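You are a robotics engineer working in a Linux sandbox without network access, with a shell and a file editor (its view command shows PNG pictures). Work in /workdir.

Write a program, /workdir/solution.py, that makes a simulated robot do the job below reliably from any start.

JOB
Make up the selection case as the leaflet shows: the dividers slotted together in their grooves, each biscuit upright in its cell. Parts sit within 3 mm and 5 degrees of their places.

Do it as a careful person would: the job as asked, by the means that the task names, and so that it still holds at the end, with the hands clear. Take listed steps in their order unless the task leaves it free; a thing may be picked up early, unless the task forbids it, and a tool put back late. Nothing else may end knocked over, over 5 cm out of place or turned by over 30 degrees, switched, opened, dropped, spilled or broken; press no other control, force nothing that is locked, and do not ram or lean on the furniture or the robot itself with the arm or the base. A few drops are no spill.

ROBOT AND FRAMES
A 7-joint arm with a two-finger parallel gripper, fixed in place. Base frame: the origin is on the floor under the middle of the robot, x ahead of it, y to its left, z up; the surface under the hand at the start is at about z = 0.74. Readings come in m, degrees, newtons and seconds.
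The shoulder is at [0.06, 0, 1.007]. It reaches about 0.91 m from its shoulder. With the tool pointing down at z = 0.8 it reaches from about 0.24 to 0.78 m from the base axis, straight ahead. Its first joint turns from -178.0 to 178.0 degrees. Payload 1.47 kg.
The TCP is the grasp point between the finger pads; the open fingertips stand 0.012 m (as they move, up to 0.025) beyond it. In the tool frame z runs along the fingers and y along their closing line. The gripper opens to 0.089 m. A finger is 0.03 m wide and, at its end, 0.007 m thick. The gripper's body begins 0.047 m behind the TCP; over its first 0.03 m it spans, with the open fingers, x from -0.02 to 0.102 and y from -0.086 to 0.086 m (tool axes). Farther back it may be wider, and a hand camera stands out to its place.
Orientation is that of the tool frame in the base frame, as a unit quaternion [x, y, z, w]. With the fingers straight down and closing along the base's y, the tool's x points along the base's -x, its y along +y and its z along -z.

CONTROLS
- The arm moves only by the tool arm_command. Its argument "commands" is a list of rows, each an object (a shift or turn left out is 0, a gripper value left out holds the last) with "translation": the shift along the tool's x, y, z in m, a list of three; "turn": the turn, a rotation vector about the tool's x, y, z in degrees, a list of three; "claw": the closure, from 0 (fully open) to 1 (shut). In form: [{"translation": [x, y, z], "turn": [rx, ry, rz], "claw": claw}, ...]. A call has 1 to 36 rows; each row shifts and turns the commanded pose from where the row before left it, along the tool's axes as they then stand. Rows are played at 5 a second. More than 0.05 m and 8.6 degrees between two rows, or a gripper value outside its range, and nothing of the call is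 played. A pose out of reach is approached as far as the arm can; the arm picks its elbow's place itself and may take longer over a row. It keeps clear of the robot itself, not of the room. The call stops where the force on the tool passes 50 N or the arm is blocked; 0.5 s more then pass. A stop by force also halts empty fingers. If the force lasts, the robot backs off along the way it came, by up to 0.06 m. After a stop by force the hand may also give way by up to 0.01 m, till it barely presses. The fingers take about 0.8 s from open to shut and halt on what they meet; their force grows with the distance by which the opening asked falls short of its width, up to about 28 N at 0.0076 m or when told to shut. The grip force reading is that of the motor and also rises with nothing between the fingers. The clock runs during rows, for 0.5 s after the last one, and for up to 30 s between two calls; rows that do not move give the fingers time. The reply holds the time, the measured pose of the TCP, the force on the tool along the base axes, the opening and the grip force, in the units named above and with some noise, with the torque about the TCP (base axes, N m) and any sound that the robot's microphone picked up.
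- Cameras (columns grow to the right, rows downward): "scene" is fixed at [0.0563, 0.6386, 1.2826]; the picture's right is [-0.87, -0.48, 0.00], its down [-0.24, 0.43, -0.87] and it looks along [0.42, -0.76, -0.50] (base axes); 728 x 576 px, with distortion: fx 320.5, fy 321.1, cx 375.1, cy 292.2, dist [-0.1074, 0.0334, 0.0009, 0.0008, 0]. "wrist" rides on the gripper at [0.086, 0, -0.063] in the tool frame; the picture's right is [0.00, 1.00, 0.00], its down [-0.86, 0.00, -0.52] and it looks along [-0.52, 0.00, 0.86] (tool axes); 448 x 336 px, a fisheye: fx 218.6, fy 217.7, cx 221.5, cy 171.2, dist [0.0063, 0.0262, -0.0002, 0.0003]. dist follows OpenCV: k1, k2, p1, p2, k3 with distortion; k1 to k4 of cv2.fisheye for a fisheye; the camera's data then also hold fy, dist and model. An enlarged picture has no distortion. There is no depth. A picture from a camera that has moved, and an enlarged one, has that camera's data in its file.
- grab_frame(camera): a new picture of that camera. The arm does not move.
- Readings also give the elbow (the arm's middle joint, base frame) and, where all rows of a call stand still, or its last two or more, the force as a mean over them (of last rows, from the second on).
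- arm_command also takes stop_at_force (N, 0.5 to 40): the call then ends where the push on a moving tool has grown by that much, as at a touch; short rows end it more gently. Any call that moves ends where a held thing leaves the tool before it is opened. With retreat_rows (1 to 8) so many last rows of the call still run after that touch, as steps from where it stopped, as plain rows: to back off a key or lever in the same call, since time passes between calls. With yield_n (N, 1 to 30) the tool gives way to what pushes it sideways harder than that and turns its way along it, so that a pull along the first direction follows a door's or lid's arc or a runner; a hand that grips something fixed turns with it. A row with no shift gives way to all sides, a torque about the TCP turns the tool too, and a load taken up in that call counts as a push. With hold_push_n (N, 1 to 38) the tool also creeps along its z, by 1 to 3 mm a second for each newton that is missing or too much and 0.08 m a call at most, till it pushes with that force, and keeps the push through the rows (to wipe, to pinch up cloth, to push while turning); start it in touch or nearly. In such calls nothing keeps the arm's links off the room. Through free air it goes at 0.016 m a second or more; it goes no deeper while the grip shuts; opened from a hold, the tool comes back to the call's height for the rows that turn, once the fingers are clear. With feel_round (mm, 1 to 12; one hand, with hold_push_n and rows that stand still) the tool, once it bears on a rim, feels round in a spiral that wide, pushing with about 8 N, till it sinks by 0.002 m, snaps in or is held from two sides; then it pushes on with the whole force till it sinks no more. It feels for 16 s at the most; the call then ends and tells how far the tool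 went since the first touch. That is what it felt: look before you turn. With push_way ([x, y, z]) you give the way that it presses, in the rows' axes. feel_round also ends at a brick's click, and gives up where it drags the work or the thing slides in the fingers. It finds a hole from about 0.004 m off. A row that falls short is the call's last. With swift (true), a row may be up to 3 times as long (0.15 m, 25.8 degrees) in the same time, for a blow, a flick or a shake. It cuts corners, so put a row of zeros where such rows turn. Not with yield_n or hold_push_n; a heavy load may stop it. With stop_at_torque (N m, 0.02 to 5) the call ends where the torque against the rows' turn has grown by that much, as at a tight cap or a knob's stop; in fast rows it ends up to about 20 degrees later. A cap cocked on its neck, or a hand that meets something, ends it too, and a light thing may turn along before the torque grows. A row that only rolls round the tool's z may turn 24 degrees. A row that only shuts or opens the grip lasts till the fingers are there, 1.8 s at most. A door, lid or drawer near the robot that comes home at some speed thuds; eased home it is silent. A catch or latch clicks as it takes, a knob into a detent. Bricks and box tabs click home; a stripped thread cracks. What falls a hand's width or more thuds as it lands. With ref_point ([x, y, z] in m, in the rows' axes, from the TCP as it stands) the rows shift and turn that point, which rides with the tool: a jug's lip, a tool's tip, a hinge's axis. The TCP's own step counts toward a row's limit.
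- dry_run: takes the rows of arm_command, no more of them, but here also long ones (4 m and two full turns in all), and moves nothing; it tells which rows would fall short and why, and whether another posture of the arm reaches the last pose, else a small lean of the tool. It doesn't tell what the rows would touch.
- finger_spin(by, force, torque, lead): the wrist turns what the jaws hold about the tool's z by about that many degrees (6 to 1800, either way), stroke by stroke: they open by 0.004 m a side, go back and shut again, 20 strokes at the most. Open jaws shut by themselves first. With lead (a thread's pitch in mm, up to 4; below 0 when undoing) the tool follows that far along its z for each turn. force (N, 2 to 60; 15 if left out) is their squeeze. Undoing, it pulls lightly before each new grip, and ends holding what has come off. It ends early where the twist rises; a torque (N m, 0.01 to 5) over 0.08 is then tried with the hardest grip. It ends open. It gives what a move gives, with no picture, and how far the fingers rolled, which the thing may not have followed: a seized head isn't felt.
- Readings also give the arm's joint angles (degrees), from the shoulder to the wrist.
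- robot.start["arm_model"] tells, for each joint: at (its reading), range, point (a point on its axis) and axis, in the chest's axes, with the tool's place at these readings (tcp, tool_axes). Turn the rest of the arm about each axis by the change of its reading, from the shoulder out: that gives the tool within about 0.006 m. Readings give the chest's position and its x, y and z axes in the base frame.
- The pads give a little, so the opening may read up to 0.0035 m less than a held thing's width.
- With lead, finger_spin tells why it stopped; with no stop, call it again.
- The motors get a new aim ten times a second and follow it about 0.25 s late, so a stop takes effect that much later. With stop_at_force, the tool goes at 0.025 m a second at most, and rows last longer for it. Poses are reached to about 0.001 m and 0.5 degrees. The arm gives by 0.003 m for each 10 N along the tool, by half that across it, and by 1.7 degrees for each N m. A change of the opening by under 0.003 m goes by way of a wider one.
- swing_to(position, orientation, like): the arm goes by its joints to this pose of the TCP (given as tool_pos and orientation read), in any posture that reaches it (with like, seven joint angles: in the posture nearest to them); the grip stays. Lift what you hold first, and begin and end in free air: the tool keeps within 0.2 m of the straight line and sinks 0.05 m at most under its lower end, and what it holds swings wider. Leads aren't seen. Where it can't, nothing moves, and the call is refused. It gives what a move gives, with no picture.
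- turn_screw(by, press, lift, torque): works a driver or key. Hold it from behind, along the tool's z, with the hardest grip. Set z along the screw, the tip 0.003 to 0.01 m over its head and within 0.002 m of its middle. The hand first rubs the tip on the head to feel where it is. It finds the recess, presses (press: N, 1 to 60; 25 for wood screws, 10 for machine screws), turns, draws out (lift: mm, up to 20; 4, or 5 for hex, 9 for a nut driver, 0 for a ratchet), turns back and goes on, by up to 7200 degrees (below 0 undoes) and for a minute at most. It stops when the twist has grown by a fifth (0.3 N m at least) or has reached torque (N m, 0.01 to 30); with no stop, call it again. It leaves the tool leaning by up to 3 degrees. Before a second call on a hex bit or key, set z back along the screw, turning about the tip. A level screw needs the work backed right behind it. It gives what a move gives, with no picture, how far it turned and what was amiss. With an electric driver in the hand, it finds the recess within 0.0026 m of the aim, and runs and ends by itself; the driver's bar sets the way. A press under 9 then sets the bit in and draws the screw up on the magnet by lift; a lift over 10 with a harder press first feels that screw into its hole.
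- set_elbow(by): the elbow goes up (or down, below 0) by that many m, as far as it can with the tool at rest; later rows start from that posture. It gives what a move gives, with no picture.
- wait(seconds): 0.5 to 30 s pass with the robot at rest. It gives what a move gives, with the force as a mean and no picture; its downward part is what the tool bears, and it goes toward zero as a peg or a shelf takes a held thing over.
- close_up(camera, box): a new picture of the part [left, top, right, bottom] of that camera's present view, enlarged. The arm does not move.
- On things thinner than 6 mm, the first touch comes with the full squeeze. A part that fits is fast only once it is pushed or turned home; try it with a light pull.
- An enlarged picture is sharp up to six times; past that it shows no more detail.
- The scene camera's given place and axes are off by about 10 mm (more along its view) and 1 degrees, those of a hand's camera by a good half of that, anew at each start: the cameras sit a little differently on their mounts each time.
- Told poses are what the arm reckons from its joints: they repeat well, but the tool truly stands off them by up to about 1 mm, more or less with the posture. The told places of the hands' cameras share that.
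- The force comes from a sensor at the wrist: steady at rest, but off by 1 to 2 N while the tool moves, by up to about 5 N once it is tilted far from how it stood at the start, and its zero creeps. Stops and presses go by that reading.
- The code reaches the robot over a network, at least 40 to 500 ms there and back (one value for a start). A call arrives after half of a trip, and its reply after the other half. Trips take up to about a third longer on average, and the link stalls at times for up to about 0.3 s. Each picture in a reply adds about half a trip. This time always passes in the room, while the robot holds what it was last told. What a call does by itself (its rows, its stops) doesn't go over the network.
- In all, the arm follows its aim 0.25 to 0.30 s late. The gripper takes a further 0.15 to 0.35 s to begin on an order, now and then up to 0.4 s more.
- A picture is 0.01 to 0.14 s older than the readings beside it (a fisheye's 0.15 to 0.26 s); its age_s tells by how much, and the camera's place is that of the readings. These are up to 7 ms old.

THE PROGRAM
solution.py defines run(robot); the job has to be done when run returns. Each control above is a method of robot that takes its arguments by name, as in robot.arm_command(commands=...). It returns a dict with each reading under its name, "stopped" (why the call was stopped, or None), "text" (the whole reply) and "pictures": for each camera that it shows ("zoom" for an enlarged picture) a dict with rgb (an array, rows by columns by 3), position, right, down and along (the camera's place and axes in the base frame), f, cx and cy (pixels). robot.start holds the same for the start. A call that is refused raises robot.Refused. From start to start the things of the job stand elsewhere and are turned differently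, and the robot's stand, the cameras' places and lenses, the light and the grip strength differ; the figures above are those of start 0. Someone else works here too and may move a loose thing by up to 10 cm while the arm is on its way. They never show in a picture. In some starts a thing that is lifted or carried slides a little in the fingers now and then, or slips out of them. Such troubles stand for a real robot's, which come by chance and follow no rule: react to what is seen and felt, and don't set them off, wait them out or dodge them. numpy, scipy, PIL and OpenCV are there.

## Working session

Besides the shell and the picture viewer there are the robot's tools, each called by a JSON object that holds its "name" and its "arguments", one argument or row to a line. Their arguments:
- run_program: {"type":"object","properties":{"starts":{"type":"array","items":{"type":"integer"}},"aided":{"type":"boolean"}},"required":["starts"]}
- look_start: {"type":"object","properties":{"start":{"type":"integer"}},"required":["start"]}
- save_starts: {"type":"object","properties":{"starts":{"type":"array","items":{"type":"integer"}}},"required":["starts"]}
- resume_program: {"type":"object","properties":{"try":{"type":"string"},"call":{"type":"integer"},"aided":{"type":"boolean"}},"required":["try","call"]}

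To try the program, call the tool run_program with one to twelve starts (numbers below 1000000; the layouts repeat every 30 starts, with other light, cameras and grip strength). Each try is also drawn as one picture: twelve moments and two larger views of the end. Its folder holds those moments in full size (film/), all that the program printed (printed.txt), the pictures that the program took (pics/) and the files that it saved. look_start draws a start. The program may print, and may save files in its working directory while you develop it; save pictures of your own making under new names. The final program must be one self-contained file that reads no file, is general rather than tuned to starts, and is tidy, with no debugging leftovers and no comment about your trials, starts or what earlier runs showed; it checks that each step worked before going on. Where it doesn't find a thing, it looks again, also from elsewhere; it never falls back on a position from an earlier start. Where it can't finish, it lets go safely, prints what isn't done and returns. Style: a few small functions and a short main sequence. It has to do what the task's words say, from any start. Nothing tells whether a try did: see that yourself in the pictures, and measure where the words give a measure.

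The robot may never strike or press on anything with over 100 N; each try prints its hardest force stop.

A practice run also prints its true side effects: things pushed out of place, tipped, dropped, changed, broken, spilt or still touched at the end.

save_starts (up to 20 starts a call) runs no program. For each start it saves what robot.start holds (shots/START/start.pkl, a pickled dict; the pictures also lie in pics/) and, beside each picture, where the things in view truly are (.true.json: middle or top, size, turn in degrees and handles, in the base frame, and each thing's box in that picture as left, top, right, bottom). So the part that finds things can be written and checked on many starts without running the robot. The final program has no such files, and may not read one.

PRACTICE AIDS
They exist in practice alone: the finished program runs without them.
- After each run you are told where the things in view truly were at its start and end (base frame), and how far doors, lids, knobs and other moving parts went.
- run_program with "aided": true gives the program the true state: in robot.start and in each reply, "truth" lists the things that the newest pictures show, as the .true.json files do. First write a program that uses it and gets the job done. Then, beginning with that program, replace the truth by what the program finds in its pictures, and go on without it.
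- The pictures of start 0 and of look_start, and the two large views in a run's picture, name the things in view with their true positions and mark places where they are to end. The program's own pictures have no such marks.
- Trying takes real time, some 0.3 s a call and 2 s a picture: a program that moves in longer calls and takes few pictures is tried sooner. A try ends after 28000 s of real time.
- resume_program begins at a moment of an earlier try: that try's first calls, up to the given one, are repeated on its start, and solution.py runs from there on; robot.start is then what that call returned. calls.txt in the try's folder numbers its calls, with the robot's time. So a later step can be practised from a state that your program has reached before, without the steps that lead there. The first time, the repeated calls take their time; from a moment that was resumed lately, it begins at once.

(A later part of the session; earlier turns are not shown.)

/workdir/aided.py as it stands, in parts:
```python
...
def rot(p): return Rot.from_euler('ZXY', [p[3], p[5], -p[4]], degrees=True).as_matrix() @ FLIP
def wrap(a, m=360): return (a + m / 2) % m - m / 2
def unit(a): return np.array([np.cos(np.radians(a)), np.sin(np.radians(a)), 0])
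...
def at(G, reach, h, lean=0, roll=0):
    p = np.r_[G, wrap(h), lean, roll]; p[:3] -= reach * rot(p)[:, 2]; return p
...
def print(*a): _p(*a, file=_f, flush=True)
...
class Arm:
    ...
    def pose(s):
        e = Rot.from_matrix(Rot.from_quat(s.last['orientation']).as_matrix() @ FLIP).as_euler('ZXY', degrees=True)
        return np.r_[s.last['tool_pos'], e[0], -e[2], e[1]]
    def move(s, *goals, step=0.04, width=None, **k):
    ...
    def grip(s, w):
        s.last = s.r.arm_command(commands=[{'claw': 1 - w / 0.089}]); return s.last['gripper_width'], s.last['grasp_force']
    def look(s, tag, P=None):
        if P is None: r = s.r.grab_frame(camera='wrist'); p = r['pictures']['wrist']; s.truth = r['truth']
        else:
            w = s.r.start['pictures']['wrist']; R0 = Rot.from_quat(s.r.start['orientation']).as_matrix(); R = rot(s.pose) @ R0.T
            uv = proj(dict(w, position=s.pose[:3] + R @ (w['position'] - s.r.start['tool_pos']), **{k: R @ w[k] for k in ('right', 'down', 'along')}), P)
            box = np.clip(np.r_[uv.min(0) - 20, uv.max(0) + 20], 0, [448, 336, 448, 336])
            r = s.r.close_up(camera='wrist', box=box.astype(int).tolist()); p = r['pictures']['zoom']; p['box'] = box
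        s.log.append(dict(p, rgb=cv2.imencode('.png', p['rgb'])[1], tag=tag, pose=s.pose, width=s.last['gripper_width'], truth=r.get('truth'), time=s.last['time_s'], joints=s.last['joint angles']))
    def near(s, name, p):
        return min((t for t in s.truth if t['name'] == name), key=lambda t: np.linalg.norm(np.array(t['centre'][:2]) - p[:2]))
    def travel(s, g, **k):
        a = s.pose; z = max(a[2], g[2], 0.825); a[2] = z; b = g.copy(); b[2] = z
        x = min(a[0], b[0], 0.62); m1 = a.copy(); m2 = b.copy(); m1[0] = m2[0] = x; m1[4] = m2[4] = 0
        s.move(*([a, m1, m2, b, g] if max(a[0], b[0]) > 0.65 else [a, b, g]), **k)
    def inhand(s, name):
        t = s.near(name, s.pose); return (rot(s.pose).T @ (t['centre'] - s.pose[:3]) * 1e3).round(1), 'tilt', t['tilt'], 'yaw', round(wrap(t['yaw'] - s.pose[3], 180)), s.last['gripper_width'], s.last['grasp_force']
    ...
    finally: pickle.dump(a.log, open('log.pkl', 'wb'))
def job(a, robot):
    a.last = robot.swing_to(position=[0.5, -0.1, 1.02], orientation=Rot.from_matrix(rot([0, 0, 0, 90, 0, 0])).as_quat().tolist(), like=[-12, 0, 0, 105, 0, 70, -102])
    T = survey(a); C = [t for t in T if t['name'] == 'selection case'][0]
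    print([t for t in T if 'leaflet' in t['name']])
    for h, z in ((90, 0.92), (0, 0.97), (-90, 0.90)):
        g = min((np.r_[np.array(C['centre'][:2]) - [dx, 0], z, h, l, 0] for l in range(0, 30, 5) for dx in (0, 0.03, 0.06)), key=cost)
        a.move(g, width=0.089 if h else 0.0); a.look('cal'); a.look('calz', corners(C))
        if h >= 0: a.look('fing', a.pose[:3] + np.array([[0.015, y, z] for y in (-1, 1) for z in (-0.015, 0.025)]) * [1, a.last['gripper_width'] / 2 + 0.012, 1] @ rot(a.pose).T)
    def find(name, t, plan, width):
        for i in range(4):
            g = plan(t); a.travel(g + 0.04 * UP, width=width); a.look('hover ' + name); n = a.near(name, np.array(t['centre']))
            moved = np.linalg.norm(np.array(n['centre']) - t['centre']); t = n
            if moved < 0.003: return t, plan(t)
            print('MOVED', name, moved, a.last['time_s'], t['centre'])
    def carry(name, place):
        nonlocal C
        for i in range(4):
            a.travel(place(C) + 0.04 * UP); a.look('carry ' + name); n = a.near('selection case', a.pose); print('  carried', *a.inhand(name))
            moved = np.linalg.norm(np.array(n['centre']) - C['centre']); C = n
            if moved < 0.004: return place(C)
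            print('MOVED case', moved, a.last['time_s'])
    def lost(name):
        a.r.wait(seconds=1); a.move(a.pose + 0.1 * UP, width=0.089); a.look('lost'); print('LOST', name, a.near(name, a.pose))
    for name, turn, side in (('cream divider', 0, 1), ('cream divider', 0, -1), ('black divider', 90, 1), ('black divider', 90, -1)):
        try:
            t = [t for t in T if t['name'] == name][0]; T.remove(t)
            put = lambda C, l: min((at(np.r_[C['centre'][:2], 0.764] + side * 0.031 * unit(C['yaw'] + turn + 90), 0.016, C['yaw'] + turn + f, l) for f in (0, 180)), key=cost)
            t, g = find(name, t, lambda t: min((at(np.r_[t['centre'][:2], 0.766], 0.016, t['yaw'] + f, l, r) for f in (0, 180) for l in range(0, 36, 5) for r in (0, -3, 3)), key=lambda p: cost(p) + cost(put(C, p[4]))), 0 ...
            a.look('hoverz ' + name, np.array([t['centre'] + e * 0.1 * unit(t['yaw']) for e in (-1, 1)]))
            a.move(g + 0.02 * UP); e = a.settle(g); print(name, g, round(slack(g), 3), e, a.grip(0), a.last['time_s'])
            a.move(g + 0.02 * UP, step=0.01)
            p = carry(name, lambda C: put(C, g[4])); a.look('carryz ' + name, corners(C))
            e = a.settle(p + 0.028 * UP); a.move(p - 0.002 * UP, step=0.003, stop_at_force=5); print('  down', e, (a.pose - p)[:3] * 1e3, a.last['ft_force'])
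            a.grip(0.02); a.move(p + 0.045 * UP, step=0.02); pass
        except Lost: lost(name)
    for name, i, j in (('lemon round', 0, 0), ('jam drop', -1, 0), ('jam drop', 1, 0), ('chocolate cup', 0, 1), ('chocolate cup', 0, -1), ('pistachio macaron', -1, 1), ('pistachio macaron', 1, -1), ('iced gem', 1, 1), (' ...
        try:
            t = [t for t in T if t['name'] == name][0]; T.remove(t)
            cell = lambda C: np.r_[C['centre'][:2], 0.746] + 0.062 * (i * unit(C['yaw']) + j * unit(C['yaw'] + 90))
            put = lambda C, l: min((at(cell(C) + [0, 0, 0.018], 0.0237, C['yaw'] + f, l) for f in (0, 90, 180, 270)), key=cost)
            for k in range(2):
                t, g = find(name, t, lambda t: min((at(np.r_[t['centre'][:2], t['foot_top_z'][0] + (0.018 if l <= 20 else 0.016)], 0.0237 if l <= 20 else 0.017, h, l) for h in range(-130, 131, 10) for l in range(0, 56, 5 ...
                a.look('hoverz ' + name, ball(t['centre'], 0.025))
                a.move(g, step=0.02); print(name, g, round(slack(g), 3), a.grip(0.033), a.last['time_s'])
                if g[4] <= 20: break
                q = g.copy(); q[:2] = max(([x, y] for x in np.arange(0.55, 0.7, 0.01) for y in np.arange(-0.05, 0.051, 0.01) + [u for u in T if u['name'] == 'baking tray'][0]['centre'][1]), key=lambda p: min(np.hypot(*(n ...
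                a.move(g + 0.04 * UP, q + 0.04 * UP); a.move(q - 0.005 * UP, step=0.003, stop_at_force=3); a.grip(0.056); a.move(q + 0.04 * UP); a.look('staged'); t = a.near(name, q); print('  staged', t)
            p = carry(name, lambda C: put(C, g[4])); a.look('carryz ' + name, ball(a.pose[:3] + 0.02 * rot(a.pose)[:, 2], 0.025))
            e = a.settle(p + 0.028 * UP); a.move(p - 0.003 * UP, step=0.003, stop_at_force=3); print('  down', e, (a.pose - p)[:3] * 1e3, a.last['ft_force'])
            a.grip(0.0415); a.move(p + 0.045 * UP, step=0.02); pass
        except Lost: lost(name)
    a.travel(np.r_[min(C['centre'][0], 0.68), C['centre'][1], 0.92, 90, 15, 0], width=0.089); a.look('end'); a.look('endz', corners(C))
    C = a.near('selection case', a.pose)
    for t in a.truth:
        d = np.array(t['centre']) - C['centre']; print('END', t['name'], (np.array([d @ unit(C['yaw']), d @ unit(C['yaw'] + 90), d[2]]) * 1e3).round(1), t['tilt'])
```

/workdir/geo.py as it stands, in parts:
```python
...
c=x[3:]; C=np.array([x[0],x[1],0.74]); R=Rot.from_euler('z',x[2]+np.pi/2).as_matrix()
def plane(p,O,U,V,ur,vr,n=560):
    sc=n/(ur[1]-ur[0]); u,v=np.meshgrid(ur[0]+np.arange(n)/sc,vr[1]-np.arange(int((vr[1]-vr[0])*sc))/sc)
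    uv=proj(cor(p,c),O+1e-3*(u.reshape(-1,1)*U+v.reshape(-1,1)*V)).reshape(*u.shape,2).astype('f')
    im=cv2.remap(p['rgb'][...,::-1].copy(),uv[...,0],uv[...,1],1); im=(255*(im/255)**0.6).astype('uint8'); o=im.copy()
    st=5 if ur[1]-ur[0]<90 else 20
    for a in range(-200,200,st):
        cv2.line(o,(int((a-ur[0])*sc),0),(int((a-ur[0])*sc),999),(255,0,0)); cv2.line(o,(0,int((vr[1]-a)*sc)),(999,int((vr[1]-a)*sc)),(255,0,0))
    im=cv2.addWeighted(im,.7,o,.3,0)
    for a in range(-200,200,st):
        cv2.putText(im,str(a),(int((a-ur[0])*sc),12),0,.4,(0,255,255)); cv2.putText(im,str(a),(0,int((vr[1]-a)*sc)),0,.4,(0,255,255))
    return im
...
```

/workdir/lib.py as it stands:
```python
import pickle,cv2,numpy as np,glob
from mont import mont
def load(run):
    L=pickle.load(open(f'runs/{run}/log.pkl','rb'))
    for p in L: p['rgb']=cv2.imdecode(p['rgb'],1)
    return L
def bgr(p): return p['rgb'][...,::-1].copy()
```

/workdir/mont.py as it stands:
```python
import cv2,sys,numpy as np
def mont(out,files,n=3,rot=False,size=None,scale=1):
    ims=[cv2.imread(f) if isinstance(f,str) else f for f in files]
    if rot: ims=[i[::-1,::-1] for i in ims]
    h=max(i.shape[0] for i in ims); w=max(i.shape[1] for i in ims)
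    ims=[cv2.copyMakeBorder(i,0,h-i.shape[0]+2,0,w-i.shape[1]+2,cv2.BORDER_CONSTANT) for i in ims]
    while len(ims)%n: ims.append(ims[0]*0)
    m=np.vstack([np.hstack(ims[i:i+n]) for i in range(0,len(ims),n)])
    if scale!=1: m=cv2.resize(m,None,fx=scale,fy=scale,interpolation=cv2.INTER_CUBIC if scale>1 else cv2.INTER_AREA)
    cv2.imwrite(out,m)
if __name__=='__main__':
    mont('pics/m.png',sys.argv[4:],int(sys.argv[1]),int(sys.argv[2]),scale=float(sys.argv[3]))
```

View /workdir/pics/m.png

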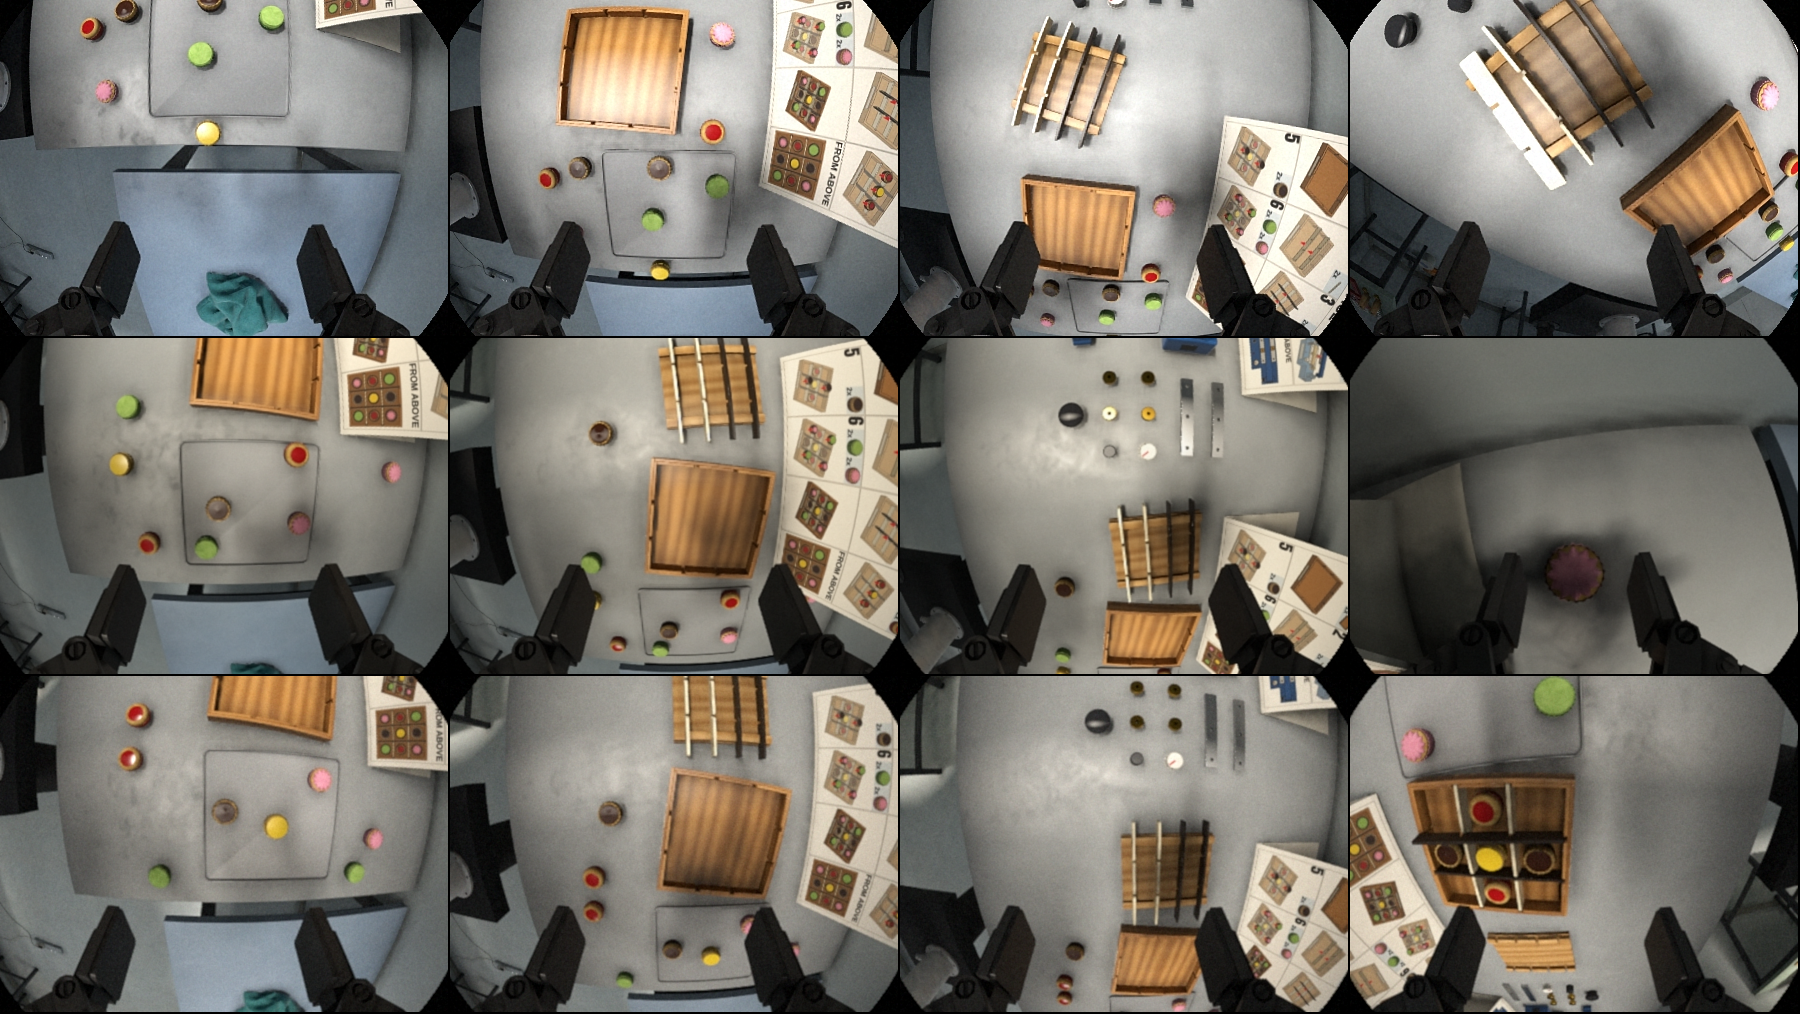

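```bash
cd /workdir; python3 - <<'E'
s=open('aided.py').read()
s=s.replace("; m1[4] = m2[4] = 0","")
open('aided.py','w').write(s)
s=s[:s.index("def job(")]+'''
def job(a, robot):
    a.last = robot.swing_to(position=[0.5, -0.1, 1.02], orientation=Rot.from_matrix(rot([0, 0, 0, 90, 0, 0])).as_quat().tolist(), like=[-12, 0, 0, 105, 0, 70, -102])
    a.truth = robot.start['truth']; C = a.near('selection case', a.pose); t = a.near('cream divider', np.zeros(2))
    sc = robot.start['pictures']['scene']
    def side(h=40):
        d = a.pose[:3] - sc['position']; u = sc['cx'] + sc['f'] * (d @ sc['right']) / (d @ sc['along']); v = sc['cy'] + sc['f'] * (d @ sc['down']) / (d @ sc['along']) - 10
        p = robot.close_up(camera='scene', box=[int(u - h), int(v - h), int(u + h), int(v + h)])['pictures']['zoom']
        a.log.append(dict(p, rgb=cv2.imencode('.png', p['rgb'])[1], tag='side', pose=a.pose, width=a.last['gripper_width']))
    for w in (0.056, 0.03): a.move(np.array([0.4, 0.1, 1.0, -58, 0, 0]), width=w); a.grip(w); side()
    g = at(np.r_[t['centre'][:2], 0.766], 0.016, t['yaw']); a.travel(g + 0.04 * UP, width=0.026); a.move(g); a.grip(0)
    g = np.array([0.38, 0.25, 0.782, -90, 0, 20]); a.travel(g); a.grip(0.06); a.move(g + 0.08 * UP); a.look('flat'); t = a.near('cream divider', g); print(t)
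    for beta, depth in ((40, 0.012), (35, 0.012), (45, 0.010)):
        g = at(np.r_[t['centre'][:2], 0.7405], 0.0247, wrap(t['yaw'] + 90, 180) - 90); a.travel(g + 0.03 * UP, width=0.036); a.move(g - 0.002 * UP, step=0.003, stop_at_force=3); print(a.pose)
        a.move(a.pose + 0.001 * UP); print('edge', a.grip(0.018))
        p = at(np.r_[C['centre'][:2], 0.77], 0.0247, C['yaw']); a.travel(p + 0.02 * UP); a.look('edge'); print(a.inhand('cream divider'))
        a.move(p - 0.003 * UP, step=0.003, stop_at_force=3); print(a.pose - p); a.grip(0.036); a.move(p + 0.03 * UP); a.look('bridge'); t = a.near('cream divider', p); print(t)
        h = C['yaw']; n = unit(h + 90); edge = np.array(t['centre']) - 0.012 * n - [0, 0, 0.002]
        nrm = np.cos(np.radians(beta)) * n + [0, 0, np.sin(np.radians(beta))]
        w = 0.03
        g = at(edge + (w / 2 - 0.003) * nrm, 0.0245 - depth, h, 0, beta); z = np.r_[rot(g)[:, 2], 0, 0, 0]; print(z)
        a.move(g - 0.04 * z + 0.02 * UP, g - 0.03 * z, width=w); print(a.last['joint angles'], a.pose - g + 0.03 * z); print(a.move(g, step=0.003, stop_at_force=4), a.pose - g); side(); a.look('scoop0')
        up = np.array(t['centre']) + 0.012 * n - 0.024 * z[:3] - [0, 0, 0.002]
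        g2 = at(up + (w / 2) * nrm, 0.0245 - depth, h, 0, beta); g3 = at(up + 0.002 * nrm, 0.0245 - depth, h, 0, beta)
        d = rot(g).T @ (g3 - g)[:3] / 8
        a.last = robot.arm_command(commands=[{'translation': d.tolist()}] * 8 + [{}] * 2); side(); a.look('scoop1'); print(a.inhand('cream divider'))
        print('scoop', a.grip(0), a.last['ft_force']); side()
        a.move(a.pose + 0.03 * UP); a.move(p + 0.04 * UP); a.look('scooped'); print(a.inhand('cream divider'), a.last['joint angles'])
        g = np.array([0.38, 0.25, 0.785, -90, 0, 20]); a.travel(g); a.grip(0.06); a.move(g + 0.08 * UP); a.look('flat'); t = a.near('cream divider', g); print(t)
    a.truth = robot.start['truth']
    for name in ('jam drop', 'iced gem', 'pistachio macaron', 'lemon round'):
        t = a.near(name, np.zeros(2)); g = at(np.r_[t['centre'][:2], t['foot_top_z'][0] + 0.013], 0.0237, -60, 5); a.travel(g + 0.04 * UP, width=0.056); a.move(g)
        print(name, [a.grip(w) for w in (0.038, 0, 0.046, 0.038, 0.056)])
'''
open('solution.py','w').write(s)
E
```

```text
(no output)
```

{"name": "run_program", "arguments": {
  "starts": [34],
  "aided": true
}}

```text
start 34: the program ran to its end; ended at 189 s after 120 calls; force stops 0; side effects: none; picture: runs/009_start34/film.png
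truly, at the start (base frame, m): selection case middle [0.583, 0.085, 0.755], turned -89.0 degrees; cream divider middle [0.523, 0.304, 0.76], turned -60.0 degrees; cream divider middle [0.558, 0.324, 0.76], turned -60.0 degrees; black divider middle [0.593, 0.344, 0.76], turned -60.0 degrees; black divider middle [0.627, 0.364, 0.76], turned -60.0 degrees; iced gem middle [0.581, -0.158, 0.757], turned 78.0 degrees; chocolate cup middle [0.349, -0.233, 0.754], turned 18.0 degrees; pistachio macaron middle [0.649, -0.211, 0.757], turned 101.0 degrees; jam drop middle [0.57, -0.24, 0.757], turned 124.0 degrees; lemon round middle [0.764, -0.16, 0.754], turned 139.0 degrees; jam drop middle [0.383, 0.074, 0.754], turned 130.0 degrees; pistachio macaron middle [0.753, -0.279, 0.754], turned -117.0 degrees; chocolate cup middle [0.4, -0.012, 0.754], turned 108.0 degrees; iced gem middle [0.511, -0.17, 0.757], turned -15.0 degrees; divider rack middle [0.575, 0.334, 0.748], turned -60.0 degrees; fuse cap middle [0.528, 0.511, 0.751], turned 90.0 degrees
truly, at the end (base frame, m): selection case middle [0.583, 0.085, 0.755], turned -89.0 degrees; cream divider middle [0.387, 0.251, 0.742], turned -90.0 degrees; black divider middle [0.635, 0.365, 0.76], turned -61.0 degrees; iced gem middle [0.581, -0.158, 0.757], turned 78.0 degrees; chocolate cup middle [0.349, -0.233, 0.754], turned 18.0 degrees; pistachio macaron middle [0.649, -0.211, 0.757], turned 101.0 degrees; jam drop middle [0.57, -0.24, 0.757], turned 124.0 degrees; lemon round middle [0.764, -0.16, 0.754], turned 139.0 degrees; jam drop middle [0.383, 0.074, 0.754], turned 130.0 degrees; pistachio macaron middle [0.753, -0.279, 0.754], turned -117.0 degrees; chocolate cup middle [0.4, -0.012, 0.754], turned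 108.0 degrees; iced gem middle [0.51, -0.17, 0.757], turned -15.0 degrees; baking tray middle [0.593, -0.152, 0.744], turned -90.0 degrees; selection leaflet middle [0.846, 0.111, 0.873], turned -89.0 degrees
```

```bash
cd /workdir; R=$(ls -d runs/*/ | tail -1); cut -c1-200 $R/trace.txt; cp solution.py scoop_test.py; cat > g2.py <<E
from lib import *
from base import proj
from scipy.spatial.transform import Rotation as Rot
L=load('$(basename $R)')
def rot(p): return Rot.from_euler('ZXY', [p[3], p[5], -p[4]], degrees=True).as_matrix() @ np.diag([1,-1,-1.])
src=open('geo.py').read(); cor=lambda p,c:p; c=0
exec(src[src.index('def plane'):src.index('X,Y,Z=')])
S=[p for p in L if p['tag']=='side']
o=[plane(p,p['pose'][:3],rot(p['pose'])[:,1],-rot(p['pose'])[:,2],(-110,110),(-50,170),450) for p in S[:2]]+[bgr([p for p in L if p['tag']=='scoop1'][0])]+[cv2.resize(bgr(p),(450,356)) for p in S[2:5]]
mont('pics/m.png',o,3)
E
python3 g2.py
```

```text
{'name': 'cream divider', 'centre': [0.389, 0.251, 0.752], 'size': [0.189, 0.004, 0.024], 'yaw': -90.0, 'tilt': 0, 'foot_top_z': [0.74, 0.764]}
[  0.3891   0.2514   0.7645 -90.1623  -0.0814   0.243 ]
edge (0.018, 0.0)
(array([-238.9,   22.7,   54.2]), 'tilt', 0, 'yaw', 29, 0.018, 0.2)
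[ 0.0004 -0.0008 -0.0026 -0.1092  0.0013  0.162 ]
{'name': 'cream divider', 'centre': [0.557, 0.324, 0.76], 'size': [0.189, 0.004, 0.024], 'yaw': -60.0, 'tilt': 0, 'foot_top_z': [0.748, 0.772]}
[ 0.6427  0.0112 -0.766   0.      0.      0.    ]
[95.8, 44.6, -49.4, 127.8, 46.0, -2.9, 105.2] [ 0.0001  0.      0.0001 -0.1864 -0.1355 -0.0261]
True [-0.0023 -0.0003  0.0052 -0.2142  0.0269 -0.0547]
(array([-0. ,  9.6, 33.7]), 'tilt', 3, 'yaw', 29, 0.03, 0.1)
scoop (0.0, 17.9) [0.1, 0.2, -0.1]
(array([-240.7,   15.4,   74.5]), 'tilt', 0, 'yaw', 28, 0.0, 18.4) [56.4, 31.7, -52.4, 111.9, 32.1, 51.7, 76.5]
{'name': 'cream divider', 'centre': [0.382, 0.253, 0.742], 'size': [0.189, 0.004, 0.024], 'yaw': -90.0, 'tilt': 90, 'foot_top_z': [0.74, 0.744]}
[  0.3823   0.2532   0.7645 -89.8379  -0.0002  -0.1621]
edge (0.024, 23.0)
(array([ 0.9,  0.2, 23.3]), 'tilt', 90, 'yaw', 0, 0.024, 23.1)
[ 0.0001 -0.0002  0.001   0.1345  0.1621 -0.0016]
{'name': 'cream divider', 'centre': [0.583, 0.084, 0.772], 'size': [0.189, 0.004, 0.024], 'yaw': -89.0, 'tilt': 90, 'foot_top_z': [0.77, 0.774]}
[ 0.5735  0.01   -0.8192  0.      0.      0.    ]
[104.2, -91.1, -91.4, 141.5, -124.1, 75.8, 158.9] [ 0.0003 -0.0003 -0.0001 -0.0158 -0.1133  0.1536]
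None [ 0.0007 -0.0005  0.0001 -0.1112 -0.1447 -0.0252]
(array([-0.6,  5.9, 31.6]), 'tilt', 90, 'yaw', 0, 0.03, 0.1)
scoop (0.0, 18.5) [0.0, 0.1, -0.3]
(array([ 1.3, -8.5, 63.5]), 'tilt', 90, 'yaw', 0, 0.0, 18.5) [126.6, -87.1, -81.2, 106.6, -84.7, 97.5, 142.7]
{'name': 'cream divider', 'centre': [0.564, 0.326, 0.76], 'size': [0.189, 0.004, 0.024], 'yaw': -61.0, 'tilt': 0, 'foot_top_z': [0.748, 0.772]}
[  0.5647   0.3261   0.7727 -61.0822  -0.       0.    ]
edge (0.018, 0.0)
(array([ 0.8, -8.3, 43.2]), 'tilt', 90, 'yaw', 0, 0.018, 0.1)
[ 0.0002 -0.0005  0.0043  0.1347  0.0834  0.2423]
{'name': 'cream divider', 'centre': [0.594, 0.084, 0.772], 'size': [0.189, 0.004, 0.024], 'yaw': -89.0, 'tilt': 90, 'foot_top_z': [0.77, 0.774]}
[ 0.707   0.0123 -0.7071  0.      0.      0.    ]
[2.5, 22.8, 16.8, 149.0, 26.9, -38.8, 76.0] [-0.0004 -0.0005  0.0007  0.1555  0.0381 -0.1783]
None [ 0.0004 -0.0005 -0.0004  0.1555  0.0381 -0.1783]
(array([-0.6,  6.4, 28.2]), 'tilt', 80, 'yaw', 0, 0.03, 0.0)
scoop (0.004, 21.4) [0.1, -0.2, -0.2]
(array([-1.8, -1.3, 33.5]), 'tilt', 8, 'yaw', -1, 0.004, 21.8) [58.2, 32.9, -54.6, 111.7, 33.7, 52.7, 75.9]
{'name': 'cream divider', 'centre': [0.387, 0.251, 0.742], 'size': [0.189, 0.004, 0.024], 'yaw': -90.0, 'tilt': 90, 'foot_top_z': [0.74, 0.744]}
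jam drop [(0.04, 5.8), (0.0393, 21.5), (0.046, 0.0), (0.0395, 5.5), (0.056, 0.1)]
iced gem [(0.0405, 5.4), (0.0395, 20.6), (0.046, 0.1), (0.04, 4.9), (0.056, 0.1)]
pistachio macaron [(0.0405, 7.0), (0.0395, 21.7), (0.0465, 0.0), (0.0405, 6.1), (0.0555, 0.1)]
lemon round [(0.0405, 4.8), (0.0393, 19.7), (0.0455, 0.1), (0.04, 3.3), (0.0565, 0.0)]
```

View /workdir/pics/m.png

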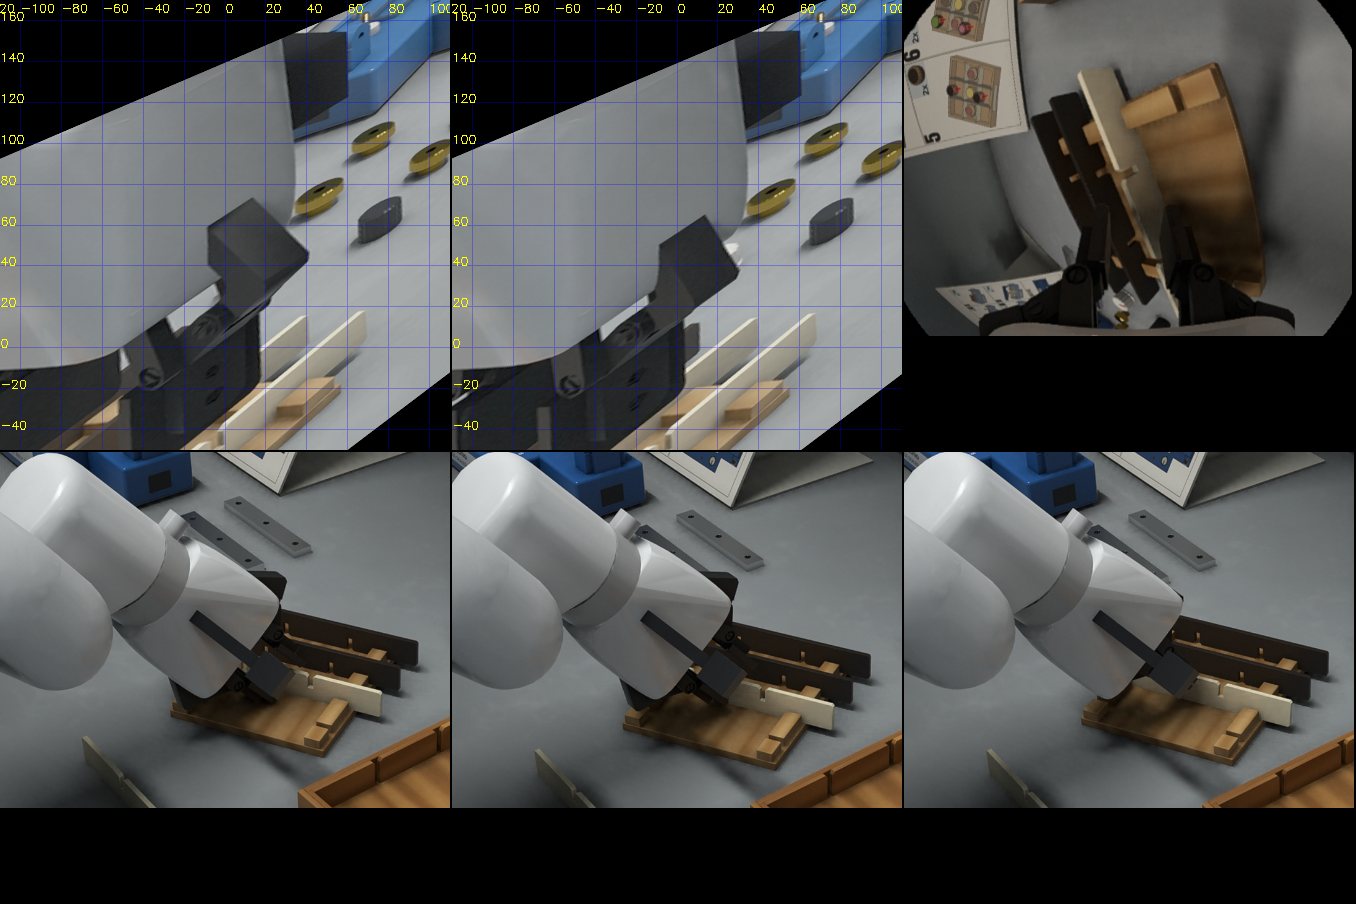

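```bash
cd /workdir
python3 - <<'E'
s=open('aided.py').read()
s=s.replace("(0.018 if l <= 20 else 0.016)","0.0155").replace("a.grip(0.033)","a.grip(0.034)").replace("a.move(p - 0.003 * UP, step=0.003, stop_at_force=3)","a.move(p + 0.0005 * UP, step=0.003, stop_at_force=3)").replace("a.grip(0.0415)","a.grip(0.0425)")
s=s.replace("0.766], 0.016","0.766], 0.016 if l else 0.012").replace("C['yaw'] + turn + 90), 0.016,","C['yaw'] + turn + 90), 0.016 if l else 0.012,")
s=s.replace("print('LOST', name, a.near(name, a.pose))","print('LOST', [(t['centre'], t['yaw'], t['tilt'], t['foot_top_z']) for t in a.truth if t['name'] == name])")
s=s.replace("a.move(a.pose + 0.1 * UP, width=0.089); a.look('lost')","a.travel(g + 0.1 * UP, width=0.089); a.look('lost')")
open('aided.py','w').write(s)
E
cp aided.py solution.py
```

```text
(no output)
```

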